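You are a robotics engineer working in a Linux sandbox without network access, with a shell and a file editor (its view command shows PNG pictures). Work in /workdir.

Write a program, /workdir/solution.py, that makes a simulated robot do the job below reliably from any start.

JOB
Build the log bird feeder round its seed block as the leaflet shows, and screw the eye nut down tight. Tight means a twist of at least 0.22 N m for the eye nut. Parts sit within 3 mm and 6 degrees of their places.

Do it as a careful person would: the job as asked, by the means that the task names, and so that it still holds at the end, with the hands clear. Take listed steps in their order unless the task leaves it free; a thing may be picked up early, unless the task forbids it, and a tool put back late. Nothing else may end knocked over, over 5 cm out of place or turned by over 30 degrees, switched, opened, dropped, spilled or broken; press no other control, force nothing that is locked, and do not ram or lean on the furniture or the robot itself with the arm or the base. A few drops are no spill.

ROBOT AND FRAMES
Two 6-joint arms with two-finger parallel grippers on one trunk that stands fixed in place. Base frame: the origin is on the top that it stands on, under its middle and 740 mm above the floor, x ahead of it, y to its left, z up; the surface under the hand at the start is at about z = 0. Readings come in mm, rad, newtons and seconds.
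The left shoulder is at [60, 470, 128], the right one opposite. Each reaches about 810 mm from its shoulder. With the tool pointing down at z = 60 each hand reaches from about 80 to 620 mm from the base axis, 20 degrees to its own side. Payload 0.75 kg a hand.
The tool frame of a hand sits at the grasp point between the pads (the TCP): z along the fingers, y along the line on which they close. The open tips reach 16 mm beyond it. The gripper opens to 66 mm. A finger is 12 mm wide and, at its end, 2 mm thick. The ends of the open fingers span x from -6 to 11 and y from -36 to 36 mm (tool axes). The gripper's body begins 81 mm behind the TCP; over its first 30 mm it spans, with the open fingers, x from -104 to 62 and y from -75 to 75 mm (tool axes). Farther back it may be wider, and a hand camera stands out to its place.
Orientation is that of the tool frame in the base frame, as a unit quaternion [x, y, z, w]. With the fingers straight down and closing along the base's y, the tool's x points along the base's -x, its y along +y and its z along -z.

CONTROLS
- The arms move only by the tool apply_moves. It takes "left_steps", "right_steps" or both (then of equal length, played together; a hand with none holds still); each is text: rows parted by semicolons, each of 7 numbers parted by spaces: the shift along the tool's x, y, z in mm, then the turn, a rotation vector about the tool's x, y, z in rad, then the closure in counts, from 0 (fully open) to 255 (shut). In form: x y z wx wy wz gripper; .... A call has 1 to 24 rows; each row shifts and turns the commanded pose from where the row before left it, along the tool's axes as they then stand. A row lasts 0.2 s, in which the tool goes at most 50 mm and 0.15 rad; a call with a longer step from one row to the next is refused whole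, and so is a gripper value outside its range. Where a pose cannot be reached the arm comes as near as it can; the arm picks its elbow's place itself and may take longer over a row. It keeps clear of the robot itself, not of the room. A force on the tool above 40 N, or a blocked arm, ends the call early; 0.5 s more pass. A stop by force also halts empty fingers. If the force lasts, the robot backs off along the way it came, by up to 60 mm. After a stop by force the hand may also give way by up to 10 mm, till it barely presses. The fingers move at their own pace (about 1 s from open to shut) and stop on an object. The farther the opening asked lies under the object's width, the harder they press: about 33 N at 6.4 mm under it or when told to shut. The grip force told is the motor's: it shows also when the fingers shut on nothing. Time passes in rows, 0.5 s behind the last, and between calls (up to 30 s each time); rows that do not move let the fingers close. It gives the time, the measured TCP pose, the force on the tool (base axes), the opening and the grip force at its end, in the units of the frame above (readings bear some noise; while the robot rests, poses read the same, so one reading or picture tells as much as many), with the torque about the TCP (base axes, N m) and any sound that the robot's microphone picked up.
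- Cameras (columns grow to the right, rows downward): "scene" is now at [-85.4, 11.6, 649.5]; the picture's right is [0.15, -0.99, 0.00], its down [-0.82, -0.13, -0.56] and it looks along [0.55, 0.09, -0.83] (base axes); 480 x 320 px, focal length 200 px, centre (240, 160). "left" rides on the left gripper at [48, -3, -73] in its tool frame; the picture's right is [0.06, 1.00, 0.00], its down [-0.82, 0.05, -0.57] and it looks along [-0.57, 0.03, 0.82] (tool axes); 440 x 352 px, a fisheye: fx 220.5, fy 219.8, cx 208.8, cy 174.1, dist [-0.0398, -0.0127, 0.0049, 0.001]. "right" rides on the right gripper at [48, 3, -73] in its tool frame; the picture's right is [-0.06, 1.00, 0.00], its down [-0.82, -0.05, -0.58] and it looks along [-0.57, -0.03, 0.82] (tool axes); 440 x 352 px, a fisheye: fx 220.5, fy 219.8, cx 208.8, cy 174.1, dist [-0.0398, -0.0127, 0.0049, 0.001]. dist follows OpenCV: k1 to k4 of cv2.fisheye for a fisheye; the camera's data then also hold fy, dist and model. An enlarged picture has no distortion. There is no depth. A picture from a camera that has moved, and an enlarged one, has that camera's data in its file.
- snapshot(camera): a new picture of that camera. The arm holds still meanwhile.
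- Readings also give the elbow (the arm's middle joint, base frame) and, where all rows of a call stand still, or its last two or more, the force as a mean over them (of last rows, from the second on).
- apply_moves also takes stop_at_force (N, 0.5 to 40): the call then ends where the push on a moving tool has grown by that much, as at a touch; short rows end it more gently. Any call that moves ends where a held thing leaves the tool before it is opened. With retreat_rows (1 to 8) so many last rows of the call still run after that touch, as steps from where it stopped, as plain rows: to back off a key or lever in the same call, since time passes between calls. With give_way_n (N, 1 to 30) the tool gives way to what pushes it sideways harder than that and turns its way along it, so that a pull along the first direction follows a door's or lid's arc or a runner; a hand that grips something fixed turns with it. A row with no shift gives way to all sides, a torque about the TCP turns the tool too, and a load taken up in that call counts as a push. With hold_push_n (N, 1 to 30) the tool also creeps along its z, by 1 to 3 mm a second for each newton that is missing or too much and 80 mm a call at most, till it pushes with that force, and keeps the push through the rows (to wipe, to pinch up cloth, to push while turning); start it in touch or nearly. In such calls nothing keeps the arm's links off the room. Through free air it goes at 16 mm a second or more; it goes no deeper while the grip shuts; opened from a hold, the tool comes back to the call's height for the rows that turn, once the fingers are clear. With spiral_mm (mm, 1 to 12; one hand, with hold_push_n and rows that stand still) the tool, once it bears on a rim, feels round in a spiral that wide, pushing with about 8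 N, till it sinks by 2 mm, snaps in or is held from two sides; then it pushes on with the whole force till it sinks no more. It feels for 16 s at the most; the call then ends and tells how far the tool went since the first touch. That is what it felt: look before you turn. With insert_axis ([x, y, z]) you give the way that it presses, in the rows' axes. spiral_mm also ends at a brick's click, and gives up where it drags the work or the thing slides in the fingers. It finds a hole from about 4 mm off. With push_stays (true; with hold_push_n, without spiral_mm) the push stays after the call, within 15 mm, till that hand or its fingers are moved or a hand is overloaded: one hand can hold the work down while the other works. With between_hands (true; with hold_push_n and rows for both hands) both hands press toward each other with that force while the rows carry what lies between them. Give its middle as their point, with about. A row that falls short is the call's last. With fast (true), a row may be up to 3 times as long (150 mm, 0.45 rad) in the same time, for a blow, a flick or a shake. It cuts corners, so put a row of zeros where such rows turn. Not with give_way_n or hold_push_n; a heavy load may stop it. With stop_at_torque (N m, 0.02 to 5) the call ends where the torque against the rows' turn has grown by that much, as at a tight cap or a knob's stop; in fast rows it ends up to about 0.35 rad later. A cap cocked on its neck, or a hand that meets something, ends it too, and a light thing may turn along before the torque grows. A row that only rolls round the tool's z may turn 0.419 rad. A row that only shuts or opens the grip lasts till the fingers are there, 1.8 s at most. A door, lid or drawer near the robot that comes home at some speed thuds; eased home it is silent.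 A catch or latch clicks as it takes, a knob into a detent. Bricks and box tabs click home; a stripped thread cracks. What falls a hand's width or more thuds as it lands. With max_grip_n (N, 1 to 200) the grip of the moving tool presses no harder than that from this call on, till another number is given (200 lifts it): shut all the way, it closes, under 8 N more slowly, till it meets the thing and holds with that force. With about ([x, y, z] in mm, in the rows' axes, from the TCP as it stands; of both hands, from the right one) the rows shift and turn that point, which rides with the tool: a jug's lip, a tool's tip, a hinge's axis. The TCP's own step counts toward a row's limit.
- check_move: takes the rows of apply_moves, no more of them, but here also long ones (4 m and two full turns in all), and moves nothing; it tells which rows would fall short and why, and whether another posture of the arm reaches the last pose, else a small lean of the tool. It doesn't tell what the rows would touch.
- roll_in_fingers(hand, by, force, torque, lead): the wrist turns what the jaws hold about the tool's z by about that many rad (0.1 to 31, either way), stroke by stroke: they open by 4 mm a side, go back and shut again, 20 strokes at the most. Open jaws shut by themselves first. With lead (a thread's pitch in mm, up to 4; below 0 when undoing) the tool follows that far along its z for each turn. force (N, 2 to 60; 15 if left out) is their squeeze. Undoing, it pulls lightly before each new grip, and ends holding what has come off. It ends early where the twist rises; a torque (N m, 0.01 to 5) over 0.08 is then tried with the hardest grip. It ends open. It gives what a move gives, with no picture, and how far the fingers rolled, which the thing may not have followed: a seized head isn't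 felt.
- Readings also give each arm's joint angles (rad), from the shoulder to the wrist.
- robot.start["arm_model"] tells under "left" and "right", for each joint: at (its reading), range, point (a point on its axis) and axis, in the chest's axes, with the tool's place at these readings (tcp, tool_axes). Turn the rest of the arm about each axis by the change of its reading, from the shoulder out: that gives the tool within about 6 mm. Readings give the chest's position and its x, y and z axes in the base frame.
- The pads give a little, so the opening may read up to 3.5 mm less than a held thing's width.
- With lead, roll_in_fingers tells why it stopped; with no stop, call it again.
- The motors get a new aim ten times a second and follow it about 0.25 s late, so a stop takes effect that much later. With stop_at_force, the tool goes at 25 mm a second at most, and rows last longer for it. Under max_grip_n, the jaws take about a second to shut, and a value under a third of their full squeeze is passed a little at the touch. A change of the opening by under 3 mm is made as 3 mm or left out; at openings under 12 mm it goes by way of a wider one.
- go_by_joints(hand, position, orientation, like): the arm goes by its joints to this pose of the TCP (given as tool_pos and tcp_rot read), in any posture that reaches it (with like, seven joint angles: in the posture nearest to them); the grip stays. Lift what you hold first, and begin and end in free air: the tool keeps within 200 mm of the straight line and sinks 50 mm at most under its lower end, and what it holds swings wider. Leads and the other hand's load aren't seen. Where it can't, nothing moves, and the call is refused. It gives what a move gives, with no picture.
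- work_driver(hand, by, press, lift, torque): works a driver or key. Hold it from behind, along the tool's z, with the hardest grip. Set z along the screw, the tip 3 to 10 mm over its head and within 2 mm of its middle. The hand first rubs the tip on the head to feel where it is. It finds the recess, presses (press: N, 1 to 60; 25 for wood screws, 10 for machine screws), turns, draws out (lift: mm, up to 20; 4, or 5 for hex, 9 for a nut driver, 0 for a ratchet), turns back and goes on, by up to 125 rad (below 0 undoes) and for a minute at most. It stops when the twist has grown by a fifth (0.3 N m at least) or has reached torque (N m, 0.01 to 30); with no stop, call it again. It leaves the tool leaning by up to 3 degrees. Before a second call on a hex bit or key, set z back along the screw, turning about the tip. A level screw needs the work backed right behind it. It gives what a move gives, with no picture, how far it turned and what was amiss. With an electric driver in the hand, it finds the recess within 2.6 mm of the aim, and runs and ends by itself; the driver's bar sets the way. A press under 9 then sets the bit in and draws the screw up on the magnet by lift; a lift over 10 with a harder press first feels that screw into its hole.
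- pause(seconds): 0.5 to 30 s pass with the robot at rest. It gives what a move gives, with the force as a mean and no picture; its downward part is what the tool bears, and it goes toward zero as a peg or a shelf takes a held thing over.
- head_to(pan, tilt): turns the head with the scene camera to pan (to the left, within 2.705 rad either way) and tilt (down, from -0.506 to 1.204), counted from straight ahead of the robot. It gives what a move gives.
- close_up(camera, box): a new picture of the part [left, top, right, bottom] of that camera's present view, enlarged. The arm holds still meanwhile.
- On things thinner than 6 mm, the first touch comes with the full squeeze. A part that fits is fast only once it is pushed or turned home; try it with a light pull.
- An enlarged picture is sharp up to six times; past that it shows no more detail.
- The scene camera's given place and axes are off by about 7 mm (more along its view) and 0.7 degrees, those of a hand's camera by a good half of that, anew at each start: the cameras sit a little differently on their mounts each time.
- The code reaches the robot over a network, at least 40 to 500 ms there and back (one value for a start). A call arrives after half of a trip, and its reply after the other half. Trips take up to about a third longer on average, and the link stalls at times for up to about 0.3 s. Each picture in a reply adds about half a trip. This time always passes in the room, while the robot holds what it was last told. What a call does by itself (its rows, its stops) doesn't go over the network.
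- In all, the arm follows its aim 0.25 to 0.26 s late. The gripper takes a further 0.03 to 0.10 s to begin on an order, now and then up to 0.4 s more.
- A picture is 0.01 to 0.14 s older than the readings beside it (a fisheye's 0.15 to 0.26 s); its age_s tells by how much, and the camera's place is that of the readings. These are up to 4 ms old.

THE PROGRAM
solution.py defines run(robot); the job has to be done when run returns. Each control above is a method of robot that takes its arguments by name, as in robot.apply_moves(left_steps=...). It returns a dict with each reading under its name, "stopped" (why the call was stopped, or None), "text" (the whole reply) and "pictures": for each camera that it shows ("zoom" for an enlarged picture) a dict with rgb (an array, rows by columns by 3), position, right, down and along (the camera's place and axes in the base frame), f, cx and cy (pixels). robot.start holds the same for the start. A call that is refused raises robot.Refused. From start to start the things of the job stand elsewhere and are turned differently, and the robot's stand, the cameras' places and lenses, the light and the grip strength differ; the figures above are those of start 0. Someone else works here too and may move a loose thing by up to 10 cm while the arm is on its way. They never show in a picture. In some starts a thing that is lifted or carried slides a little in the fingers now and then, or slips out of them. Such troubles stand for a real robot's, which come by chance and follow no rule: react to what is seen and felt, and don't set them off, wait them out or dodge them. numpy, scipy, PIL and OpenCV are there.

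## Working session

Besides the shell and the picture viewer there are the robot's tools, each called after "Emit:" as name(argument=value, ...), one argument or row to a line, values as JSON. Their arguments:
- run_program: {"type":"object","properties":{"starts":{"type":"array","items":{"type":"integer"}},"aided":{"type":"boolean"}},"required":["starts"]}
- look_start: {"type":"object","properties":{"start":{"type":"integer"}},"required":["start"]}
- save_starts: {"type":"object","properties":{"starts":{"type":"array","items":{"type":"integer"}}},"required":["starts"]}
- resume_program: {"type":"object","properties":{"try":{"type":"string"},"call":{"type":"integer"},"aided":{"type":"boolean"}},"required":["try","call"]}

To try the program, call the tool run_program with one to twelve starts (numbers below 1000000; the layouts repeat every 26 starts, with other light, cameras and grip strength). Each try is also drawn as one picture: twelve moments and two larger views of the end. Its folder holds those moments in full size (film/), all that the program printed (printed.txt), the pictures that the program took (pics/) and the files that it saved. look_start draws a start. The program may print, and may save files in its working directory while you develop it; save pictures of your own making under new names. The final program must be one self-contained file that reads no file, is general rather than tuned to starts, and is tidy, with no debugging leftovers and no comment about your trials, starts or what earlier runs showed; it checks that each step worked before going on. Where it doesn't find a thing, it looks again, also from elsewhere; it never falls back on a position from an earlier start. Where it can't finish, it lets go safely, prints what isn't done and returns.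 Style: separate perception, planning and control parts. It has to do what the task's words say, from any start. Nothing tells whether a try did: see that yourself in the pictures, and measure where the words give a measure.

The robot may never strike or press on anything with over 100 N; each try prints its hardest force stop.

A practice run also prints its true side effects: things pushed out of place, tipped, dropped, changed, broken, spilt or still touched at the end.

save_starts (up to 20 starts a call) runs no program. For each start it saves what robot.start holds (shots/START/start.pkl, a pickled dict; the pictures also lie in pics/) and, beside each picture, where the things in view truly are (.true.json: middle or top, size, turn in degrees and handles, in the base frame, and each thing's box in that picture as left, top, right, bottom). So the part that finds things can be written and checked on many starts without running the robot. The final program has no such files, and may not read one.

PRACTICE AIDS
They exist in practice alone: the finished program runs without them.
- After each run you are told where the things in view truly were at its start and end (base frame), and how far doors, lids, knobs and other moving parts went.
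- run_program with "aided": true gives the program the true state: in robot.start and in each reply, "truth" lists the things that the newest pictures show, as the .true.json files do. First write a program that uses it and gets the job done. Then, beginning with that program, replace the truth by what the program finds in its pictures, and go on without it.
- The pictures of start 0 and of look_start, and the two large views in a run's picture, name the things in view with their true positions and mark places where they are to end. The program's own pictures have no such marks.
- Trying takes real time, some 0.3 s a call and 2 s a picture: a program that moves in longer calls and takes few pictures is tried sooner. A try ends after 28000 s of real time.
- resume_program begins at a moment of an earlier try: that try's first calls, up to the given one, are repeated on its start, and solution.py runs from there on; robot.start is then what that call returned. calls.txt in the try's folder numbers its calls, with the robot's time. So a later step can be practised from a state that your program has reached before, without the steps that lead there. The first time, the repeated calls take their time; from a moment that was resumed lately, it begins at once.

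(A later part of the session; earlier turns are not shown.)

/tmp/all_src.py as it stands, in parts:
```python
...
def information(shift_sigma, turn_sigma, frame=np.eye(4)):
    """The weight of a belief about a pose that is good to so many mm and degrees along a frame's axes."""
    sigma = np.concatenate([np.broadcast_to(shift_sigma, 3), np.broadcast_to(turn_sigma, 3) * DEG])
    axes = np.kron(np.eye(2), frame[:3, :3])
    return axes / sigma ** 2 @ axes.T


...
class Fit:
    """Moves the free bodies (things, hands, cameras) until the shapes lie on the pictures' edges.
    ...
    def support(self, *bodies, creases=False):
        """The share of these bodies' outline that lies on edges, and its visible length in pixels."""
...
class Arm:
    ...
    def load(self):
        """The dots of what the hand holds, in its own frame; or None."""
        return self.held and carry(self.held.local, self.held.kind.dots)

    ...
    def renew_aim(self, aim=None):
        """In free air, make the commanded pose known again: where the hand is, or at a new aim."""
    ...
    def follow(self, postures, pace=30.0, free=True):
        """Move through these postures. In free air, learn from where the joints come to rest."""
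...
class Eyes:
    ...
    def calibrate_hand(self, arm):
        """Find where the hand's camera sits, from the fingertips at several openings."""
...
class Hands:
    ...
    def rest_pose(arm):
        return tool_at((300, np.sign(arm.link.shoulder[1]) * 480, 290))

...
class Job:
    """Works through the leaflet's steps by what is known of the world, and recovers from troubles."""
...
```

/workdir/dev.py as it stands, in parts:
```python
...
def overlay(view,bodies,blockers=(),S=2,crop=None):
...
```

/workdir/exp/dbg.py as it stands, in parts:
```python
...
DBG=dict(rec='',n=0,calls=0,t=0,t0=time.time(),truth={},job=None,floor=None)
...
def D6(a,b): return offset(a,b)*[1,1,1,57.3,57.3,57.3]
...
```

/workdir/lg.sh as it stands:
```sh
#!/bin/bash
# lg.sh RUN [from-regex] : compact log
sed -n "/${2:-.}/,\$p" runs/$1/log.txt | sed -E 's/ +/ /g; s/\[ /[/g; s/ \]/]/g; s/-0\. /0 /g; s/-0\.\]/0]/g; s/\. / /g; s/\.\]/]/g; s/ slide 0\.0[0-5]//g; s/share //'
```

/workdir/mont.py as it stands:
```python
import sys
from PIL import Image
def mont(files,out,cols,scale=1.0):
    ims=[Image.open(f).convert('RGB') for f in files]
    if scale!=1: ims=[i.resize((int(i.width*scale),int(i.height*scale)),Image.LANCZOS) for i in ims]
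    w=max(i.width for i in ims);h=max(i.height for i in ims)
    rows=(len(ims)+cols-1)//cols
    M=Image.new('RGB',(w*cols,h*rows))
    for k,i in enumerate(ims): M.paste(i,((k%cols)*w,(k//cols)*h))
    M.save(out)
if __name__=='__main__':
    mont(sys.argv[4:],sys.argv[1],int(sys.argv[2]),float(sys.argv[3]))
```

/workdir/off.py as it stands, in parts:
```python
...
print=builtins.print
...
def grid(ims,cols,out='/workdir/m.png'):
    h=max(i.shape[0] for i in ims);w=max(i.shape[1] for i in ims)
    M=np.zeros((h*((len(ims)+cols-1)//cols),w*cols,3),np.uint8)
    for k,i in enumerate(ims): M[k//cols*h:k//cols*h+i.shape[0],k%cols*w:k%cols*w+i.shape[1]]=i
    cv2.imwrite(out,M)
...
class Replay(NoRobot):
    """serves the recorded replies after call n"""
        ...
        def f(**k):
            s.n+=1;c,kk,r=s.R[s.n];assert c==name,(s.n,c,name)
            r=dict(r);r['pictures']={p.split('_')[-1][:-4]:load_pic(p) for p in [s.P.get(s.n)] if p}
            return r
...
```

Emit:
run_program(
  starts=[114,116,118,119,120,122,123,124],
  aided=true,
)

```text
start 114: the program ran to its end; ended at 1214 s after 684 calls; force stops 12, the hardest at 48 N; side effects: none; picture: runs/045_start114/film.png
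truly, at the start (base frame, mm): feeder floor middle [412.0, 78.0, 103.0], turned 88.0 degrees; notched log middle [548.0, -286.0, 26.0], turned 90.0 degrees; notched log middle [548.0, -134.0, 26.0], turned 90.0 degrees; notched log middle [504.0, -286.0, 26.0], turned 90.0 degrees; notched log middle [504.0, -134.0, 26.0], turned 90.0 degrees; notched log middle [460.0, -286.0, 26.0], turned 90.0 degrees; notched log middle [460.0, -134.0, 26.0], turned 90.0 degrees; notched log middle [416.0, -286.0, 26.0], turned 90.0 degrees; notched log middle [416.0, -134.0, 26.0], turned 90.0 degrees; notched log middle [372.0, -286.0, 26.0], turned 90.0 degrees; notched log middle [372.0, -134.0, 26.0], turned 90.0 degrees; seed block middle [583.0, 251.0, 49.0], turned 43.0 degrees; gable middle [414.0, 215.0, 46.0], turned -179.0 degrees; gable middle [413.0, 259.0, 46.0], turned -179.0 degrees; feeder roof middle [388.0, 427.0, 48.0], turned 127.0 degrees; copper collar middle [553.0, 351.0, 16.0], turned 93.0 degrees
truly, at the end (base frame, mm): feeder floor middle [414.0, 81.0, 103.0], turned 88.0 degrees; notched log middle [533.0, -295.0, 26.0], turned 87.0 degrees; notched log middle [542.0, -143.0, 26.0], turned 92.0 degrees; notched log middle [491.0, -297.0, 26.0], turned 87.0 degrees; notched log middle [510.0, -447.0, 11.0], turned -19.0 degrees; notched log middle [459.0, -297.0, 26.0], turned 92.0 degrees; notched log middle [415.0, 125.0, 35.0], turned -2.0 degrees; notched log middle [414.0, -298.0, 26.0], turned 92.0 degrees; notched log middle [426.0, 34.0, 38.0], turned -1.0 degrees; notched log middle [370.0, -300.0, 26.0], turned 90.0 degrees; notched log middle [365.0, -148.0, 26.0], turned 87.0 degrees; seed block middle [415.0, 83.0, 53.0], turned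 18.0 degrees; gable middle [414.0, 215.0, 46.0], turned -179.0 degrees; gable middle [413.0, 259.0, 46.0], turned -179.0 degrees; feeder roof middle [388.0, 427.0, 48.0], turned 127.0 degrees; copper collar middle [553.0, 351.0, 16.0], turned 93.0 degrees
opped: stopped in row 3 (right hand): the force on the tool passed its limit at 40 N (the readings are from after the stop); the commanded pose is now the measured one
c371 Trouble: the left wrist is at the end of its range
c423 Trouble: the right arm was stopped: stopped in row 5 (right hand): the force on the tool passed its limit at 48 N (the readings are from after the stop); the commanded pose is now the measured one
c444 Trouble: the right camera does not show things where they should be
c473 Trouble: the right arm was stopped: stopped in row 4 (right hand): the force on the tool passed its limit at 40 N (the readings are from after the stop); the commanded pose is now the measured one
c496 Trouble: the right arm was stopped: stopped in row 5 (right hand): the force on the tool passed its limit at 46 N (the readings are from after the stop); the commanded pose is now the measured one
c523 Trouble: the right arm was stopped: stopped in row 3 (right hand): the force on the tool passed its limit at 40 N (the readings are from after the stop); the commanded pose is now the measured one
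c548 Trouble: the right arm was stopped: stopped in row 5 (right hand): the force on the tool passed its limit at 40 N (the readings are from after the stop); the commanded pose is now the measured one
c572 Trouble: the right arm was stopped: stopped in row 5 (right hand): the force on the tool passed its limit at 40 N (the readings are from after the stop); the commanded pose is now the measured one
c594 Trouble: the right arm was stopped: stopped in row 5 (right hand): the force on the tool passed its limit at 45 N (the readings are from after the stop); the commanded pose is now the measured one
c619 Trouble: the right arm was stopped: stopped in row 3 (right hand): the force on the tool passed its limit at 43 N (the readings are from after the stop); the commanded pose is now the measured one
c655 Trouble: the right arm was stopped: stopped in row 5 (right hand): the force on the tool passed its limit at 47 N (the readings are from after the stop); the commanded pose is now the measured one
c680 Trouble: the right arm was stopped: stopped in row 4 (right hand): the force on the tool passed its limit at 42 N (the readings are from after the stop); the commanded pose is now the measured one
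c684 Not done. Still to be put in place: 2 x log, 2 x log, 2 x log, 2 x log, 2 x gable, 1 x roof, 1 x collar, 1 x eye nut; then the eye nut has to be tightened.
c684 t 1214 real 1615

start 116: the program ran to its end; ended at 1950 s after 1136 calls; force stops 0; side effects: none; picture: runs/045_start116/film.png
truly, at the start (base frame, mm): feeder floor middle [469.0, 0.0, 103.0], turned 91.0 degrees; notched log middle [598.0, -336.0, 26.0], turned 90.0 degrees; notched log middle [598.0, -184.0, 26.0], turned 90.0 degrees; notched log middle [554.0, -336.0, 26.0], turned 90.0 degrees; notched log middle [554.0, -184.0, 26.0], turned 90.0 degrees; notched log middle [510.0, -336.0, 26.0], turned 90.0 degrees; notched log middle [510.0, -184.0, 26.0], turned 90.0 degrees; notched log middle [466.0, -336.0, 26.0], turned 90.0 degrees; notched log middle [466.0, -184.0, 26.0], turned 90.0 degrees; notched log middle [422.0, -336.0, 26.0], turned 90.0 degrees; notched log middle [422.0, -184.0, 26.0], turned 90.0 degrees; seed block middle [586.0, 161.0, 49.0], turned 81.0 degrees; gable middle [452.0, 161.0, 46.0], turned 171.0 degrees; gable middle [458.0, 205.0, 46.0], turned 171.0 degrees; feeder roof middle [484.0, 341.0, 48.0], turned 81.0 degrees; copper collar middle [599.0, 250.0, 16.0], turned 81.0 degrees
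truly, at the end (base frame, mm): feeder floor middle [471.0, -6.0, 103.0], turned 73.0 degrees; notched log middle [457.0, -50.0, 99.0], turned -17.0 degrees; notched log middle [427.0, 6.0, 82.0], turned 72.0 degrees; notched log middle [483.0, 36.0, 98.0], turned -17.0 degrees; notched log middle [429.0, 7.0, 51.0], turned 72.0 degrees; notched log middle [457.0, -49.0, 67.0], turned 164.0 degrees; notched log middle [485.0, 37.0, 35.0], turned 163.0 degrees; notched log middle [458.0, -49.0, 35.0], turned 163.0 degrees; gable middle [427.0, 7.0, 134.0], turned 73.0 degrees; feeder roof middle [471.0, -7.0, 151.0], turned 73.0 degrees; copper collar middle [470.0, -6.0, 192.0], turned 53.0 degrees; eye nut middle [471.0, -6.0, 218.0], turned 155.0 degrees; lamp battery middle [270.0, -720.0, 141.0], turned 94.0 degrees; kitchen scale middle [120.0, -780.0, 129.0], turned 180.0 degrees; battery charger middle [440.0, -780.0, 150.0], turned -90.0 degrees; feeder roof board middle [516.0, 283.0, 13.0], turned 81.0 degrees
c476 Trouble: a part has slipped from the left hand
c538 Trouble: a part has slipped from the left hand
c1136 The feeder is built and the eye nut is tight.
c1136 t 1950 real 3252

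start 118: the program ran to its end; ended at 2150 s after 1236 calls; force stops 0; side effects: none; picture: runs/045_start118/film.png
truly, at the start (base frame, mm): feeder floor middle [443.0, 60.0, 103.0], turned 101.0 degrees; notched log middle [598.0, -286.0, 26.0], turned 90.0 degrees; notched log middle [598.0, -134.0, 26.0], turned 90.0 degrees; notched log middle [554.0, -286.0, 26.0], turned 90.0 degrees; notched log middle [554.0, -134.0, 26.0], turned 90.0 degrees; notched log middle [510.0, -286.0, 26.0], turned 90.0 degrees; notched log middle [510.0, -134.0, 26.0], turned 90.0 degrees; notched log middle [466.0, -286.0, 26.0], turned 90.0 degrees; notched log middle [466.0, -134.0, 26.0], turned 90.0 degrees; notched log middle [422.0, -286.0, 26.0], turned 90.0 degrees; notched log middle [422.0, -134.0, 26.0], turned 90.0 degrees; seed block middle [627.0, 219.0, 49.0], turned -150.0 degrees; gable middle [458.0, 207.0, 46.0], turned 180.0 degrees; gable middle [458.0, 251.0, 46.0], turned 180.0 degrees; feeder roof middle [381.0, 423.0, 45.0], turned -127.0 degrees; copper collar middle [564.0, 440.0, 16.0], turned -138.0 degrees
truly, at the end (base frame, mm): feeder floor middle [440.0, 79.0, 103.0], turned 88.0 degrees; notched log middle [487.0, 77.0, 51.0], turned 88.0 degrees; notched log middle [396.0, 80.0, 83.0], turned 87.0 degrees; notched log middle [439.0, 33.0, 35.0], turned -2.0 degrees; notched log middle [486.0, 76.0, 83.0], turned 87.0 degrees; notched log middle [444.0, 123.0, 67.0], turned -2.0 degrees; notched log middle [397.0, 81.0, 51.0], turned 88.0 degrees; notched log middle [442.0, 122.0, 98.0], turned 177.0 degrees; notched log middle [443.0, 123.0, 35.0], turned -2.0 degrees; notched log middle [438.0, 33.0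, 99.0], turned 177.0 degrees; notched log middle [439.0, 33.0, 67.0], turned -2.0 degrees; seed block middle [440.0, 78.0, 53.0], turned 74.0 degrees; gable middle [394.0, 80.0, 134.0], turned 87.0 degrees; feeder roof middle [439.0, 78.0, 151.0], turned -93.0 degrees; copper collar middle [439.0, 79.0, 192.0], turned -55.0 degrees; eye nut middle [440.0, 79.0, 219.0], turned -53.0 degrees
c63 Trouble: a part has slipped from the left hand
c1236 The feeder is built and the eye nut is tight.
c1236 t 2150 real 3529

start 119: the program ran to its end; ended at 2171 s after 1262 calls; force stops 0; side effects: none; picture: runs/045_start119/film.png
truly, at the start (base frame, mm): feeder floor middle [483.0, 3.0, 103.0], turned 101.0 degrees; notched log middle [599.0, -343.0, 26.0], turned 91.0 degrees; notched log middle [596.0, -191.0, 26.0], turned 91.0 degrees; notched log middle [555.0, -344.0, 26.0], turned 91.0 degrees; notched log middle [552.0, -192.0, 26.0], turned 91.0 degrees; notched log middle [511.0, -344.0, 26.0], turned 91.0 degrees; notched log middle [508.0, -192.0, 26.0], turned 91.0 degrees; notched log middle [467.0, -345.0, 26.0], turned 91.0 degrees; notched log middle [464.0, -193.0, 26.0], turned 91.0 degrees; notched log middle [423.0, -346.0, 26.0], turned 91.0 degrees; notched log middle [356.0, -169.0, 11.0], turned -88.0 degrees; seed block middle [590.0, 178.0, 49.0], turned 86.0 degrees; gable middle [456.0, 168.0, 46.0], turned 176.0 degrees; gable middle [459.0, 212.0, 46.0], turned 176.0 degrees; feeder roof middle [413.0, 394.0, 42.0], turned 6.0 degrees; copper collar middle [597.0, 268.0, 16.0], turned 86.0 degrees
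truly, at the end (base frame, mm): feeder floor middle [412.0, -71.0, 103.0], turned 91.0 degrees; notched log middle [412.0, -116.0, 67.0], turned 1.0 degrees; notched log middle [411.0, -25.0, 98.0], turned 0.0 degrees; notched log middle [411.0, -26.0, 67.0], turned 0.0 degrees; notched log middle [411.0, -115.0, 99.0], turned 0.0 degrees; notched log middle [367.0, -72.0, 51.0], turned 90.0 degrees; notched log middle [366.0, -70.0, 83.0], turned 90.0 degrees; notched log middle [413.0, -116.0, 35.0], turned -179.0 degrees; notched log middle [456.0, -70.0, 82.0], turned 90.0 degrees; notched log middle [411.0, -26.0, 35.0], turned 1.0 degrees; notched log middle [457.0, -71.0, 51.0], turned -90.0 degrees; gable middle [366.0, -69.0, 134.0], turned 90.0 degrees; feeder roof middle [410.0, -69.0, 151.0], turned 90.0 degrees; copper collar middle [410.0, -70.0, 192.0], turned 52.0 degrees; eye nut middle [412.0, -71.0, 219.0], turned -103.0 degrees; lamp battery middle [270.0, -720.0, 141.0], turned 94.0 degrees
c623 Trouble: the eye nut does not go over the rod
c653 Trouble: the fingers have not closed on the eye nut
c848 Trouble: the right arm has fallen short
c897 Trouble: the right arm has fallen short
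c989 Trouble: the right arm has fallen short
c1262 The feeder is built and the eye nut is tight.
c1262 t 2171 real 3736

start 120: the program ran to its end; ended at 1901 s after 1064 calls; force stops 0; side effects: none; picture: runs/045_start120/film.png
truly, at the start (base frame, mm): feeder floor middle [411.0, 55.0, 103.0], turned 87.0 degrees; notched log middle [547.0, -282.0, 26.0], turned 90.0 degrees; notched log middle [547.0, -130.0, 26.0], turned 90.0 degrees; notched log middle [503.0, -282.0, 26.0], turned 90.0 degrees; notched log middle [503.0, -130.0, 26.0], turned 90.0 degrees; notched log middle [459.0, -282.0, 26.0], turned 90.0 degrees; notched log middle [459.0, -130.0, 26.0], turned 90.0 degrees; notched log middle [415.0, -282.0, 26.0], turned 90.0 degrees; notched log middle [415.0, -130.0, 26.0], turned 90.0 degrees; notched log middle [371.0, -282.0, 26.0], turned 90.0 degrees; notched log middle [371.0, -130.0, 26.0], turned 90.0 degrees; seed block middle [534.0, 230.0, 49.0], turned 92.0 degrees; gable middle [402.0, 205.0, 46.0], turned -178.0 degrees; gable middle [401.0, 249.0, 46.0], turned -178.0 degrees; feeder roof middle [377.0, 431.0, 42.0], turned 3.0 degrees; copper collar middle [536.0, 292.0, 16.0], turned 50.0 degrees
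truly, at the end (base frame, mm): feeder floor middle [430.0, 61.0, 103.0], turned 63.0 degrees; notched log middle [410.0, 20.0, 67.0], turned -27.0 degrees; notched log middle [410.0, 21.0, 35.0], turned -27.0 degrees; notched log middle [471.0, 39.0, 83.0], turned 63.0 degrees; notched log middle [451.0, 100.0, 98.0], turned -27.0 degrees; notched log middle [452.0, 100.0, 67.0], turned 153.0 degrees; notched log middle [410.0, 19.0, 99.0], turned -28.0 degrees; notched log middle [391.0, 81.0, 83.0], turned -117.0 degrees; notched log middle [391.0, 81.0, 51.0], turned 63.0 degrees; notched log middle [471.0, 39.0, 51.0], turned -117.0 degrees; notched log middle [451.0, 101.0, 35.0], turned -27.0 degrees; seed block middle [430.0, 59.0, 53.0], turned 150.0 degrees; gable middle [390.0, 80.0, 134.0], turned 63.0 degrees; feeder roof middle [431.0, 60.0, 151.0], turned 63.0 degrees; copper collar middle [430.0, 60.0, 192.0], turned 140.0 degrees; eye nut middle [430.0, 61.0, 219.0], turned -80.0 degrees
c1064 The feeder is built and the eye nut is tight.
c1064 t 1901 real 3258

start 122: the program ran to its end; ended at 2433 s after 1333 calls; force stops 0; side effects: none; picture: runs/045_start122/film.png
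truly, at the start (base frame, mm): feeder floor middle [464.0, 95.0, 103.0], turned 91.0 degrees; notched log middle [598.0, -286.0, 26.0], turned 90.0 degrees; notched log middle [598.0, -134.0, 26.0], turned 90.0 degrees; notched log middle [554.0, -286.0, 26.0], turned 90.0 degrees; notched log middle [554.0, -134.0, 26.0], turned 90.0 degrees; notched log middle [510.0, -286.0, 26.0], turned 90.0 degrees; notched log middle [510.0, -134.0, 26.0], turned 90.0 degrees; notched log middle [466.0, -286.0, 26.0], turned 90.0 degrees; notched log middle [466.0, -134.0, 26.0], turned 90.0 degrees; notched log middle [422.0, -286.0, 26.0], turned 90.0 degrees; notched log middle [422.0, -134.0, 26.0], turned 90.0 degrees; seed block middle [694.0, 164.0, 26.0], turned 51.0 degrees; gable middle [465.0, 230.0, 46.0], turned -179.0 degrees; gable middle [464.0, 274.0, 46.0], turned -179.0 degrees; feeder roof middle [417.0, 424.0, 48.0], turned -60.0 degrees; copper collar middle [626.0, 296.0, 16.0], turned -112.0 degrees
truly, at the end (base frame, mm): feeder floor middle [479.0, 93.0, 103.0], turned 68.0 degrees; notched log middle [497.0, 133.0, 67.0], turned 157.0 degrees; notched log middle [437.0, 109.0, 82.0], turned 67.0 degrees; notched log middle [521.0, 75.0, 51.0], turned 67.0 degrees; notched log middle [496.0, 133.0, 98.0], turned 157.0 degrees; notched log middle [460.0, 51.0, 98.0], turned 157.0 degrees; notched log middle [520.0, 75.0, 83.0], turned -113.0 degrees; notched log middle [462.0, 51.0, 67.0], turned -23.0 degrees; notched log middle [438.0, 110.0, 51.0], turned 67.0 degrees; notched log middle [496.0, 135.0, 35.0], turned -23.0 degrees; notched log middle [462.0, 51.0, 35.0], turned 158.0 degrees; seed block middle [479.0, 91.0, 53.0], turned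 158.0 degrees; gable middle [437.0, 111.0, 134.0], turned 66.0 degrees; feeder roof middle [479.0, 92.0, 151.0], turned -114.0 degrees; copper collar middle [478.0, 92.0, 192.0], turned -70.0 degrees; eye nut middle [479.0, 93.0, 219.0], turned -138.0 degrees
c174 Trouble: a part has slipped from the right hand
c1333 The feeder is built and the eye nut is tight.
c1333 t 2433 real 4160

start 123: the program ran to its end; ended at 1267 s after 747 calls; force stops 0; side effects: none; picture: runs/045_start123/film.png
truly, at the start (base frame, mm): feeder floor middle [464.0, -44.0, 103.0], turned 99.0 degrees; notched log middle [598.0, -386.0, 26.0], turned 90.0 degrees; notched log middle [598.0, -234.0, 26.0], turned 90.0 degrees; notched log middle [554.0, -386.0, 26.0], turned 90.0 degrees; notched log middle [554.0, -234.0, 26.0], turned 90.0 degrees; notched log middle [510.0, -386.0, 26.0], turned 90.0 degrees; notched log middle [510.0, -234.0, 26.0], turned 90.0 degrees; notched log middle [466.0, -386.0, 26.0], turned 90.0 degrees; notched log middle [466.0, -234.0, 26.0], turned 90.0 degrees; notched log middle [422.0, -386.0, 26.0], turned 90.0 degrees; notched log middle [422.0, -234.0, 26.0], turned 90.0 degrees; seed block middle [600.0, 126.0, 49.0], turned 90.0 degrees; gable middle [467.0, 107.0, 46.0], turned 180.0 degrees; gable middle [467.0, 151.0, 46.0], turned 180.0 degrees; feeder roof middle [423.0, 321.0, 42.0], turned -22.0 degrees; copper collar middle [601.0, 216.0, 16.0], turned 90.0 degrees
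truly, at the end (base frame, mm): feeder floor middle [468.0, -40.0, 103.0], turned 99.0 degrees; notched log middle [475.0, -87.0, 68.0], turned -173.0 degrees; notched log middle [423.0, -47.0, 83.0], turned 100.0 degrees; notched log middle [424.0, -48.0, 51.0], turned 99.0 degrees; notched log middle [512.0, -37.0, 86.0], turned 100.0 degrees; notched log middle [514.0, -33.0, 51.0], turned 100.0 degrees; notched log middle [460.0, 2.0, 68.0], turned 6.0 degrees; notched log middle [476.0, -85.0, 35.0], turned -171.0 degrees; notched log middle [460.0, 2.0, 100.0], turned 6.0 degrees; notched log middle [461.0, 4.0, 35.0], turned -171.0 degrees; notched log middle [475.0, -86.0, 100.0], turned 7.0 degrees; seed block middle [469.0, -39.0, 53.0], turned 94.0 degrees; gable middle [370.0, -64.0, 18.0], turned -92.0 degrees; gable middle [511.0, -37.0, 137.0], turned 100.0 degrees; feeder roof middle [423.0, 321.0, 42.0], turned -22.0 degrees; copper collar middle [601.0, 216.0, 16.0], turned 90.0 degrees
c222 Trouble: a part has slipped from the right hand
c550 Trouble: a part has slipped from the left hand
c648 Trouble: no hand can take the gable
c669 Trouble: no hand can take the gable
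c680 Trouble: no hand can take the gable
c691 Trouble: no hand can take the gable
c702 Trouble: no hand can take the gable
c713 Trouble: no hand can take the gable
c724 Trouble: no hand can take the gable
c735 Trouble: no hand can take the gable
c746 Trouble: no hand can take the gable
c747 Not done. Still to be put in place: 1 x gable, 1 x roof, 1 x collar, 1 x eye nut; then the eye nut has to be tightened.
c747 t 1267 real 1717

start 124: the program ran to its end; ended at 758 s after 427 calls; force stops 5, the hardest at 46 N; side effects: none; picture: runs/045_start124/film.png
truly, at the start (base frame, mm): feeder floor middle [479.0, -2.0, 103.0], turned 89.0 degrees; notched log middle [598.0, -336.0, 26.0], turned 90.0 degrees; notched log middle [598.0, -184.0, 26.0], turned 90.0 degrees; notched log middle [554.0, -336.0, 26.0], turned 90.0 degrees; notched log middle [554.0, -184.0, 26.0], turned 90.0 degrees; notched log middle [510.0, -336.0, 26.0], turned 90.0 degrees; notched log middle [510.0, -184.0, 26.0], turned 90.0 degrees; notched log middle [466.0, -336.0, 26.0], turned 90.0 degrees; notched log middle [466.0, -184.0, 26.0], turned 90.0 degrees; notched log middle [422.0, -336.0, 26.0], turned 90.0 degrees; notched log middle [422.0, -184.0, 26.0], turned 90.0 degrees; seed block middle [598.0, 180.0, 49.0], turned 90.0 degrees; gable middle [465.0, 160.0, 46.0], turned -180.0 degrees; gable middle [465.0, 204.0, 46.0], turned -180.0 degrees; feeder roof middle [470.0, 342.0, 48.0], turned 90.0 degrees; copper collar middle [598.0, 270.0, 16.0], turned 90.0 degrees
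truly, at the end (base frame, mm): feeder floor middle [479.0, -2.0, 103.0], turned 89.0 degrees; notched log middle [569.0, -337.0, 29.0], turned 86.0 degrees; notched log middle [596.0, -188.0, 26.0], turned 89.0 degrees; notched log middle [543.0, -339.0, 26.0], turned 84.0 degrees; notched log middle [552.0, -187.0, 26.0], turned 89.0 degrees; notched log middle [505.0, -338.0, 26.0], turned 89.0 degrees; notched log middle [509.0, -186.0, 26.0], turned 89.0 degrees; notched log middle [461.0, -337.0, 26.0], turned 89.0 degrees; notched log middle [465.0, -185.0, 26.0], turned 89.0 degrees; notched log middle [407.0, -335.0, 26.0], turned 82.0 degrees; notched log middle [421.0, -184.0, 26.0], turned 89.0 degrees; seed block middle [479.0, -3.0, 53.0], turned 158.0 degrees; gable middle [465.0, 160.0, 46.0], turned 180.0 degrees; gable middle [465.0, 204.0, 46.0], turned 180.0 degrees; feeder roof middle [470.0, 342.0, 48.0], turned 90.0 degrees; copper collar middle [598.0, 270.0, 16.0], turned 90.0 degrees
c115 Trouble: the right camera does not show things where they should be
c127 Trouble: the right camera does not show things where they should be
c144 Trouble: the right camera does not show things where they should be
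c185 Trouble: the right arm was stopped: stopped in row 3 (right hand): the force on the tool passed its limit at 46 N (the readings are from after the stop); the commanded pose is now the measured one
c199 Trouble: the right camera does not show things where they should be
c214 Trouble: the right camera does not show things where they should be
c241 Trouble: the right arm was stopped: stopped in row 4 (right hand): the force on the tool passed its limit at 40 N (the readings are from after the stop); the commanded pose is now the measured one
c290 Trouble: the right arm was stopped: stopped in row 3 (right hand): the force on the tool passed its limit at 40 N (the readings are from after the stop); the commanded pose is now the measured one
c311 Trouble: the right camera does not show things where they should be
c360 Trouble: the right arm was stopped: stopped in row 4 (right hand): the force on the tool passed its limit at 40 N (the readings are from after the stop); the commanded pose is now the measured one
c375 Trouble: the right camera does not show things where they should be
c424 Trouble: the right arm was stopped: stopped in row 3 (right hand): the force on the tool passed its limit at 40 N (the readings are from after the stop); the commanded pose is now the measured one
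c427 Not done. Still to be put in place: 2 x log, 2 x log, 2 x log, 2 x log, 2 x log, 2 x gable, 1 x roof, 1 x collar, 1 x eye nut; then the eye nut has to be tightened.
c427 t 758 real 1002
```

```bash
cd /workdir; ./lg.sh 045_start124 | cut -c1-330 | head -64
```

```text
CP 0 stage 16 try 1 t 0 real 0
rack[500,-266,0,0,0,0] | loor[472,-8,0,89,0,0] | flet[271,-13,0,2,0,0] | able[459,154,26,0,0,0] | able[459,199,26,0,0,0] | roof[466,337,84,180,0,0] | tray[505,284,0,0,0,0] | lock?[603,176,38,104,0,89] | log[413,-190,26,89,0,1] | log[589,-191,26,89,0,0] | log[501,-190,26,89,0,-1] | log[500,-342,26,90,0,-2] | log[456,-342,26,-90,0
 L1 c28 l 0.81/1695 hand [-5 -3.9 0.3 -0.2 0.7 -4.1] fl [-0.1 -1 -0.1] 
 L2 c30 r 0.58/2662 hand [16.9 -3.4 14.4 -3.3 -5.5 -1.9] fl [0 0.7 0.1] 
survey c 32
rack[500,-266,0,0,0,0] | loor[472,-8,0,89,0,0] | flet[271,-13,0,2,0,0] | able[459,154,26,0,0,0] | able[459,199,26,0,0,0] | roof[466,337,84,180,0,0] | tray[505,284,0,0,0,0] | lock?[603,176,38,104,0,89] | log[413,-190,26,89,0,1] | log[589,-191,26,89,0,0] | log[501,-190,26,89,0,-1] | log[500,-342,26,90,0,-2] | log[456,-342,26,-90,0
explore seed block [603.3 175.9 37.5] left [574.5 185 122.3 160 14.5 -179.9]
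 L3 c42 l 0.49/2345 0.16/981 hand [2.1 3.5 1.3 0.6 -0.1 -0.1] tgt [10.2 -4.7 -6.2 -1.1 0.3 -19.3] fl [-0.4 -1.8 0] Terr [22.5 -0.8 -17.6] yaw -5 tilt 89/0 slide 0.16[6 -6 0 0 0 -18] BEST [7 -7.3 -3 -0.4 -0.5 -18.7] 0.39
 L4 c43 l 0.70/1206 hand [0.4 0 0 0 0.1 0] fl [-0.1 0 0.1] 
 L5 c46 l 0.62/2380 0.42/1045 hand [0.4 -0.5 0.1 0 0 0] tgt [-0.6 0.2 1 -0.6 1.6 0.6] fl [0 -0.2 0] Terr [9.7 -6.2 -9.8] yaw -40 tilt 93/0 slide 0.07[6 6 0 0 0 36] BEST [-0.1 0.1 0.3 -0.6 0.6 0] 0.42
 -> []
survey c 47
rack[500,-266,0,0,0,0] | loor[472,-8,0,89,0,0] | flet[271,-13,0,2,0,0] | able[459,154,26,0,0,0] | able[459,199,26,0,0,0] | roof[466,337,84,180,0,0] | tray[505,284,0,0,0,0] | log[413,-190,26,89,0,1] | log[589,-191,26,89,0,0] | log[501,-190,26,89,0,-1] | log[500,-342,26,90,0,-2] | log[456,-342,26,-90,0,1] | log[457,-190,26,-90,0,1
explore seed block [592.5 173.5 48.3] left [569.5 193.4 136.3 140 14.6 180]
 L6 c57 l 0.79/2692 0.90/960 hand [-0.3 -0.1 -0.3 0 0.1 0] tgt [-0.8 -0.1 1.2 0.2 0.5 -1] fl [0 -2.1 0.3] Terr [1.1 1.2 0.7] yaw 80 tilt 0/0 slide 0.08[0 0 0 0 0 6] BEST [0 0 0 0 0 -0.2] 0.91
 -> [(array([591.7, 173.4, 49.5, -9.7, 0.2, 0]), np.True_)]
take seed block cost 0.2 left [591.7 173.4 49.5 -9.7 0.2 0] [591.7 180.9 51.7 -89.5 -48 179.7] w 54.0
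 L7 c61 l 0.77/1861 0.92/389 hand [-1.9 0.3 -2.1 0.2 -0.4 -0.1] tgt [0.2 0.1 -0.2 -0.3 -0.3 0] fl [-0.5 0.5 -0.1] Terr [1.4 0.9 0.5] yaw 80 tilt 0/0
 grip left 52.6 11.0
 L8 c71 l 0.70/6228 0.40/500 hand [1.1 0.5 0 0 0.1 0.1] held [-0.9 -0.2 2.2 -0.3 -0.3 -0.4] fl [0.6 1.6 -0.2] Terr [-0.2 0.1 -0.2] yaw 80 tilt 2/1 slide 0.19[6.7 -2.6 -4.4 -4.3 -11.2 0.1] BEST [0.1 0 -0.2 0 0 0] 0.34
 L9 c74 l 0.67/4190 0.63/565 hand [-0.1 0.1 -0.4 0 0 0] held [0.1 -0.2 0 0.2 0.2 0.3] fl [-0.2 -0.1 0] Terr [0.2 0.7 -0.6] yaw 80 tilt 0/0 slide 0.10[6.8 -2.6 -4.2 -4.3 -11.2 -0.1] BEST [0 0 0 0.1 -0.1 0] 0.56
 misfit align [[0.7, 0.9, 192.9]]
 L10 c84 l 0.66/4183 0.51/570 hand [-0.2 -0.2 -0.1 0 0 0] held [-0.2 0 0.2 0 0 0] fl [0.1 0.1 0] Terr [0.5 0.4 -0.5] yaw 80 tilt 0/0 slide 0.17[6.8 -2.6 -4.2 -4.3 -11.2 0] BEST [0 0 0 0 0 0] 0.40
 misfit align [[-0.0, -0.6, 194.0]]
 L11 c88 l 0.69/4181 0.69/570 hand [0.1 -0.1 0 0 0 0] held [0.1 0 0 0 0 0] fl [-0.1 -0.1 0] Terr [0.1 0 -0.3] yaw 80 tilt 0/0 slide 0.07[6.8 -2.6 -4.2 -4.3 -11.2 0] BEST [0 0 0 0 0 0] 0.65
 misfit align [[0.4, -0.1, 193.2]]
 misfit entries [[0.1, 0.1, 193.2]]
 dip 11.5 moved [2.5 -0.9 -9.1]
 L12 c91 l 0.66/4172 0.58/558 hand [-0.6 -0.2 -0.5 0 0 0] held [0.1 0 -0.1 0 0 0] fl [0.5 0 0] Terr [-0.6 0.9 0.2] yaw 80 tilt 0/1 slide 0.13[6.8 -2.6 -4.3 -4.3 -11.2 -0.1] BEST [0 0 0.2 0 -0.1 0] 0.48
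 misfit thread [[1.4, -0.6, 183.7]]
 L13 c93 l 0.63/2390 0.80/435 hand [0 -0.4 -0.3 0 0 -0.1] held [0 0 0.1 -0.1 0.1 -0.1] fl [-0.1 0 0.1] Terr [-0.5 0.6 -0.5] yaw 80 tilt 0/0
 L14 c95 l 0.64/2922 0.70/411 hand [0.2 -0.2 -0.3 0.2 0.1 0] held [0 0 -0.1 0.1 0 0.1] fl [-0.3 -0.1 0] Terr [-0.2 0.2 0.2] yaw 80 tilt 0/0
 L15 c97 l 0.59/2909 0.44/410 hand [0.1 0.1 0.7 0 -0.2 0] held [-0.2 -0.1 0.2 0 -0.1 0] fl [-0.1 -0.2 -0.1] Terr [0.3 -0.1 -0.8] yaw 80 tilt 0/0 slide 0.16[2.4 -0.9 -1.1 -2.1 -5.6 0] BEST [0 0 0 0 0 0] 0.44
 L16 c101 l 0.71/3394 0.73/352 hand [0.6 0.2 0.4 0 0 0.1] tgt [-0.7 -0.2 0.6 0.1 -0.1 0] fl [-0.2 0 0] Terr [-0.5 0.8 0.1] yaw 81 tilt 0/0 
 judged seed block True 0.73 [-0.2 0.5 0.6 -0.1 -0.1 0] SEAT Terr [0 1 -0.5] yaw 81 tilt 0/0
CP 101 stage 15 try 1 t 179 real 309
explore log [412.1 -341.6 26.2] right [408.1 -307.3 116.8 99.9 15 180]
 L17 c107 r 0.54/4938 0.05/879 hand [10 6.7 -0.6 0 1.9 -0.3] tgt [30.6 0.3 0 -2.5 0.7 -13.3] fl [0 0 0] Terr [-14.8 0.7 -0.3] yaw -13 tilt 2/0 slide 0.16[24 0 0 0 0 -18] BEST [27.3 -1.2 0 -2.6 0.8 -13.5] 0.15
 L18 c108 r 0.60/1866 hand [1 0.1 0.4 0 0.4 -0.1] fl [0 0 0] 
 -> [(array([500 , -342.4, 26.2, 89.8, -0.2, -1.8]), np.True_), (array([456 , -342 , 26.2, -90.2, 0.2, 1.5]), np.True_)]
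explore log [413.3 -189.5 26.1] right [447.3 -192 115.1 -0.3 15.3 179.5]
 L19 c115 r 0.12/6199 0.06/989 hand [0 0 0 0 0 0] tgt [0 0 0 0 0 0] fl [0 0 0] Terr [-0.8 0.4 -0.1] yaw -0 tilt 1/0 
PRINT c115 Trouble: the right camera does not show things where they should be
CP 115 stage 15 try 2 t 214 real 336
survey c 117
rack[500,-266,0,0,0,0] | loor[472,-8,0,89,0,0] | flet[271,-13,0,2,0,0] | able[459,154,26,0,0,0] | able[459,199,26,0,0,0] | roof[466,337,84,180,0,0] | tray[505,284,0,0,0,0] | log?[413,-190,26,89,0,1] | log[589,-191,26,89,0,0] | log[501,-190,26,89,0,-1] | log[500,-342,26,90,0,-2] | log[456,-342,26,-90,0,1] | log[457,-190,26,-90,0,
explore log [413.3 -189.5 26.1] right [425.5 -249.8 98.4 99.8 -44.9 -179.7]
 L20 c127 r 0.35/7436 0.05/887 hand [0 0 0 0 0 0] tgt [0 0 0 0 0 0] fl [0 0 0] Terr [-1.4 0.3 -0.1] yaw -0 tilt 1/0 
PRINT c127 Trouble: the right camera does not show things where they should be
CP 127 stage 15 try 3 t 237 real 361
survey c 128
rack[500,-266,0,0,0,0] | loor[472,-8,0,89,0,0] | flet[271,-13,0,2,0,0] | able[459,154,26,0,0,0] | able[459,199,26,0,0,0] | roof[466,337,84,180,0,0] | tray[505,284,0,0,0,0] | log?[413,-190,26,89,0,1] | log[589,-191,26,89,0,0] | log[501,-190,26,89,0,-1] | log[500,-342,26,90,0,-2] | log[456,-342,26,-90,0,1] | log[457,-190,26,-90,0,
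explore log [413.3 -189.5 26.1] right [398.9 -158.8 114.9 119.9 15 -179.8]
 L21 c138 r 0.49/6834 0.06/911 hand [0 -2.3 0.3 -0.2 0.8 -0.1] tgt [23.5 3.6 -0.1 -1.7 0.2 -28] fl [-1.8 0.7 0.1] Terr [-20.2 3.3 -0.3] yaw -28 tilt 2/0 slide 0.12[24 6 0 0 0 -30] BEST [24.4 5.2 -0.1 -1.9 0 -27.9] 0.13
 L22 c139 r 0.57/2861 hand [0.4 0.3 0.3 0 0.2 0] fl [-0.8 0.1 0.1] 
 -> [(array([501.5, -190.1, 26.1, 89.3, 0.1, -1.3]), np.True_), (array([457.2, -189.8, 26.1, -90.4, 0.2, 1.3]), np.True_)]
explore log [412 -341.6 26.2] right [403.5 -374.9 116.1 -99.8 14.7 -179.9]
 L23 c144 r 0.37/7619 0.05/879 hand [0 0 0 0 0 0] tgt [0 0 0 0 0 0] fl [0 0 0] Terr [-0.4 -0.4 -0.3] yaw -0 tilt 0/0 
PRINT c144 Trouble: the right camera does not show things where they should be
CP 144 stage 15 try 4 t 268 real 394
survey c 145
rack[500,-266,0,0,0,0] | loor[472,-8,0,89,0,0] | flet[271,-13,0,2,0,0] | able[459,154,26,0,0,0] | able[459,199,26,0,0,0] | roof[466,337,84,180,0,0] | tray[505,284,0,0,0,0] | log[589,-191,26,89,0,0] | log[501,-190,26,89,0,-1] | log[500,-342,26,90,0,-2] | log[456,-342,26,-90,0,1] | log[457,-190,26,-90,0,1] | log[588,-343,26,90,0,-
explore log [412 -341.6 26.2] right [427.8 -373.5 117.3 -60 15 179.7]
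 L24 c155 r 0.40/6781 0.05/918 hand [6.6 1.5 1 0.7 0.3 0.5] tgt [34.6 -22.4 -0.5 0.1 0 -6.5] fl [4.7 0.1 0.4] Terr [-18.6 -22.1 -0.8] yaw -7 tilt 0/0 slide 0.18[24 -21 0 0 0 -12] BEST [27.6 -22.3 -0.3 -0.1 0 -7.8] 0.10
```

```bash
cd /workdir && ls runs/045_start124/L002* runs/045_start124/L017*; python3 mont.py m.png 2 0.8 runs/045_start124/L002_0.jpg runs/045_start124/L017_0.jpg runs/045_start124/L019_0.jpg runs/045_start124/L001_0.jpg; for r in runs/04[245]_*; do echo -n "${r#runs/} "; ./lg.sh ${r#runs/} | grep -E "^ L[12] " | cut -d' ' -f4-12 | tr '\n' ' '; echo; done
```

```text
runs/045_start124/L002_0.jpg
runs/045_start124/L017_0.jpg
runs/045_start124/L017_1.jpg
042_start101 l 0.80/2006 hand [5.8 -16.3 -0.5 1.6 -2.3 0.5] r 0.80/2606 hand [0.1 -8.8 1 0.1 0.5 1.1] 
042_start80 l 0.84/1524 hand [19.7 3.7 0.9 4.3 -0.2 1.3] r 0.86/2404 hand [17.4 2 -1.6 0.3 -0.9 -0.2] 
042_start85 l 0.86/1521 hand [-12.4 0.3 2 3.3 0 -0.4] r 0.86/3379 hand [-14.5 -1.4 0 1.7 -0.2 4.6] 
042_start86 l 0.81/1655 hand [0.4 -1.5 1 -3.1 1.4 3.3] r 0.89/2369 hand [2 -1 1.8 -1.9 0.2 -1.9] 
042_start87 l 0.81/1549 hand [4.1 -0.7 0.6 -2.2 0.6 3.1] r 0.83/2912 hand [4.7 0.4 -2.6 0.7 0.1 -0.5] 
042_start89 l 0.85/1737 hand [1.3 2.1 4 -2.1 2.1 2.8] r 0.76/2274 hand [9.4 10.7 0.3 2.7 1.2 0.5] 
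042_start91 l 0.89/1931 hand [-12.3 -3.4 2 -1.2 2 -1.7] r 0.82/2418 hand [-7 -5.5 3.3 -4.5 -0.9 -4.3] 
042_start95 l 0.90/1875 hand [1.7 -2.4 1 3.9 -1.2 -1.2] r 0.83/2589 hand [-3.5 -3.5 -2.1 -3 -2.4 -2.1] 
044_start101 l 0.80/2010 hand [5.8 -15.2 -0.6 1.3 -2.4 0.4] r 0.88/2665 hand [-0.9 -8.7 1.3 0 0.3 1.1] 
044_start104 l 0.82/1703 hand [-0.7 -9.3 2.1 -2 2.2 3.9] r 0.89/2313 hand [-1.5 -9.2 1.5 -0.1 0.9 0.8] 
044_start107 l 0.79/1815 hand [10.3 5.2 0.9 0.5 1.1 -1.6] r 0.83/2531 hand [4.6 3.5 -0.6 -0.5 -0.9 -3.5] 
044_start108 l 0.76/2080 hand [-1.7 -12.2 -1.1 -0.7 -0.3 -2.1] r 0.88/2456 hand [-4.7 -9.4 2.4 2 1.7 -2] 
044_start110 l 0.86/1866 hand [-5.6 9.6 1.4 4.6 -1 -0.2] r 0.85/2452 hand [-3.1 5.3 1 -0.3 0.3 1.3] 
044_start86 l 0.86/1668 hand [1 -1.7 0.4 -3.1 1.3 3.3] r 0.86/2363 hand [1.9 -1.4 1.2 -1.9 0.4 -1.7] 
044_start87 l 0.89/1640 hand [5.9 0.9 1.1 -2.4 0.7 3.2] r 0.86/2908 hand [6.3 1.3 0.1 0.7 1.1 -0.6] 
044_start91 l 0.89/1923 hand [-12.2 -3.3 2.1 -1.2 2 -1.8] r 0.88/2423 hand [-7.5 -6.2 2.7 -4.4 -1.3 -4.4] 
045_start114 l 0.86/2042 hand [11.8 -0.2 -0.9 2.6 -3.1 0.2] r 0.79/2687 hand [3.9 2.8 13.7 0.4 -2.3 0.5] 
045_start116 l 0.86/1718 hand [18.6 18.7 0.3 -0.6 1.6 -2.8] r 0.90/2468 hand [18.3 17.1 -0.3 0.5 -0.2 -2.1] 
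045_start118 l 0.83/1763 hand [-3 5.5 1.6 4.1 -0.4 -0.1] r 0.87/2423 hand [-3.9 4.7 1.4 1.3 -0.8 2.6] 
045_start119 l 0.75/1787 hand [5.9 -12.2 2 1.4 0.1 0.7] r 0.87/2432 hand [1.7 0.2 1.1 4.6 0.7 -2.1] 
045_start120 l 0.88/2073 hand [-3.2 -7.6 0.6 0.8 0.1 -0.2] r 0.84/2628 hand [-9.3 -1.2 2.2 4.2 -0.3 0.9] 
045_start122 l 0.79/1932 hand [-9.5 6.9 1.8 -0.1 1.8 2.7] r 0.88/2537 hand [-2.5 4.5 0.9 0.3 -0.3 1.8] 
045_start123 l 0.81/1412 hand [-4.4 11.6 3.1 1.9 -0.4 0.2] r 0.90/2624 hand [2.8 13.6 1 -2.2 -1.2 0.3] 
045_start124 l 0.81/1695 hand [-5 -3.9 0.3 -0.2 0.7 -4.1] r 0.58/2662 hand [16.9 -3.4 14.4 -3.3 -5.5 -1.9] 
```

View /workdir/m.png

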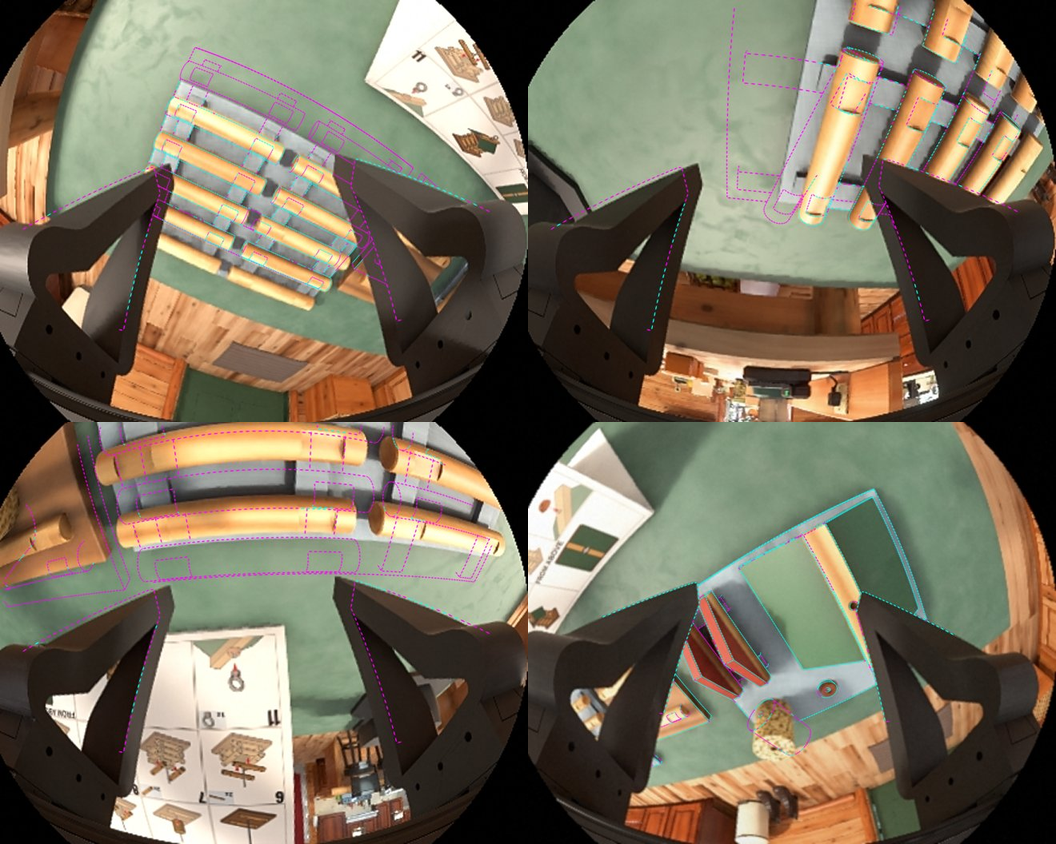

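```bash
cd /workdir && cat > t52.py <<'E'
"""hand camera calibration on recorded runs"""
import sys;sys.path.insert(0,'/workdir')
from off import *
def calib(run,ims=None):
    s=run.split('start')[1];rb=Replay(run);st=pickle.load(open(f'/workdir/shots/{int(s)%26}/start.pkl','rb'));rb.start=st;DBG['calls']=0
    J=Job(rb);DBG['job']=J;last=[];_run=Fit.run
    def frun(f,s): _run(f,s);last.append(f);return f
    Fit.run=frun;out=[]
    for arm in J.rig.arms:
        arm.follow((arm.joints - 0.22 * np.eye(6)[1])[None], free=False);arm.renew_aim(J.hands.rest_pose(arm))
        c0=arm.camera.local;J.eyes.calibrate_hand(arm);f=last[-1]
        sup=[Fit([s],{arm.camera:information(.001,.001)}).run((1,)).support(*s[1])[0] for s in f.sights]
        out.append('%s %s %s'%(arm.side[0],D6(arm.camera.local,c0),np.round(sup,2).tolist()))
        if ims is not None: ims+=[overlay(v,B,bl,0.8) for v,B,bl in f.sights]
    Fit.run=_run
    return out
if __name__=='__main__':
  ims=[]
  for run in sys.argv[1:]: print(run,*calib(run,ims),flush=True)
  grid(ims[:12],3)
E
QUIET=1 python3 t52.py 045_start124 045_start114 $(cd runs; ls -d 04[245]_* | grep -v -E "124|114")
```

```text
045_start124 l [ 3.4 -0.6 -3.7 -0.3  0.  -0.2] [0.88, 0.87, 0.75] r [-5.2 -3.  13.9 -0.3  0.1 -1. ] [0.43, 0.34, 0.31]
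045_start114 l [-3.7 -2.4  8.1 -0.   0.  -0.5] [0.79, 0.75, 0.73] r [-3.5  0.6  8.5  0.   0.3 -0.7] [0.61, 0.52, 0.46]
042_start101 l [-1.1  1.  -0.4  0.  -0.2 -0.1] [0.87, 0.88, 0.84] r [-3.3 -0.2  1.5  0.2 -0.1  0.1] [0.66, 0.56, 0.59]
042_start80 l [-3.6 -2.3 -0.7  0.1 -0.4 -0.2] [0.9, 0.84, 0.83] r [ 1.8 -1.4  0.3 -0.1  0.1  0.2] [0.86, 0.78, 0.75]
042_start85 l [ 1.7 -0.4 -0.3 -0.3 -0.1 -0.2] [0.83, 0.8, 0.83] r [ 1.9 -2.   3.2 -0.1 -0.   0.3] [0.83, 0.85, 0.89]
042_start86 l [ 5.2 -0.3 -4.7 -0.3 -0.2  0.1] [0.94, 0.8, 0.69] r [-1.3  3.2  3.3  0.2  0.3  0.1] [0.87, 0.78, 0.76]
042_start87 l [ 2.  -1.4  3.3  0.1  0.3 -0.3] [0.87, 0.79, 0.73] r [ 2.4 -0.2 -6.6  0.   0.2  0.1] [0.81, 0.8, 0.84]
042_start89 l [ 2.8 -0.2  7.5 -0.3 -0.1 -0.3] [0.81, 0.8, 0.77] r [ 0.4 -1.  -7.3 -0.1  0.1  0.3] [0.95, 0.9, 0.9]
042_start91 l [ 4.4  1.  -9.9 -0.1 -0.3 -0.1] [0.97, 0.93, 0.89] r [-7.5 -2.5  4.5 -0.1 -0.5  0.3] [0.56, 0.63, 0.63]
042_start95 l [ 1.  -0.8  0.4  0.1 -0.3 -0.5] [0.9, 0.86, 0.88] r [-3.8 -0.7  1.5  0.5 -0.2 -0. ] [0.85, 0.83, 0.81]
044_start101 l [-1.1  1.  -0.4  0.  -0.2 -0.1] [0.86, 0.88, 0.84] r [-3.3 -0.2  1.5  0.2 -0.1  0. ] [0.64, 0.55, 0.6]
044_start104 l [ 0.8 -0.7 -2.4 -0.4 -0.  -0. ] [0.96, 0.86, 0.88] r [ 1.   1.3 -1.3 -0.1  0.   0.2] [0.89, 0.7, 0.71]
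044_start107 l [-0.8 -2.5  3.  -0.1 -0.2 -0.1] [0.87, 0.84, 0.82] r [-1.3 -0.7 -6.3  0.  -0.2  0.3] [0.84, 0.78, 0.74]
044_start108 l [-2.6  4.1  7.8 -0.  -0.1 -0.3] [0.81, 0.79, 0.88] r [-2.  -2.5  3.5 -0.   0.1  0. ] [0.62, 0.51, 0.5]
044_start110 l [ 0.2  1.3 -0.8 -0.1 -0.  -0.5] [0.94, 0.88, 0.82] r [0.4 1.8 8.4 0.4 0.4 0. ] [0.75, 0.71, 0.69]
044_start86 l [ 5.2 -0.3 -4.7 -0.3 -0.2  0.1] [0.93, 0.82, 0.74] r [-1.3  3.2  3.3  0.2  0.3  0.1] [0.91, 0.78, 0.77]
044_start87 l [ 2.  -1.4  3.3  0.1  0.3 -0.3] [0.88, 0.78, 0.74] r [ 2.4 -0.2 -6.6 -0.   0.2  0.1] [0.8, 0.83, 0.83]
044_start91 l [ 4.4  1.  -9.9 -0.1 -0.3 -0.1] [0.97, 0.93, 0.89] r [-7.5 -2.5  4.5 -0.1 -0.5  0.3] [0.54, 0.61, 0.65]
045_start116 l [-1.2 -2.5  0.9  0.  -0.1 -0.3] [0.91, 0.9, 0.78] r [-6.2 -1.3  2.5  0.2 -0.2  0.6] [0.84, 0.68, 0.77]
045_start118 l [-2.5  1.6  5.   0.1  0.4  0. ] [0.87, 0.83, 0.78] r [-4.3  2.9  2.7  0.1  0.  -0.2] [0.68, 0.75, 0.69]
045_start119 l [ 1.1  0.9  0.  -0.3 -0.3 -0.1] [0.79, 0.73, 0.76] r [ 0.5  0.9 -5.3 -0.2 -0.2  0.1] [0.89, 0.8, 0.8]
045_start120 l [ 3.8 -0.6  4.7  0.1  0.2 -0.3] [0.84, 0.84, 0.82] r [ 0.8 -0.2  0.6  0.2  0.1 -0.1] [0.8, 0.69, 0.66]
045_start122 l [-2.8 -0.7  5.4 -0.   0.   0. ] [0.83, 0.77, 0.87] r [-5.3 -2.   5.1  0.  -0.2  0.1] [0.56, 0.49, 0.52]
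045_start123 l [-2.1  1.2 -1.1  0.2 -0.   0.4] [0.93, 0.9, 0.83] r [-8.4  2.1  1.1 -0.1 -0.3  0.3] [0.91, 0.85, 0.85]
```

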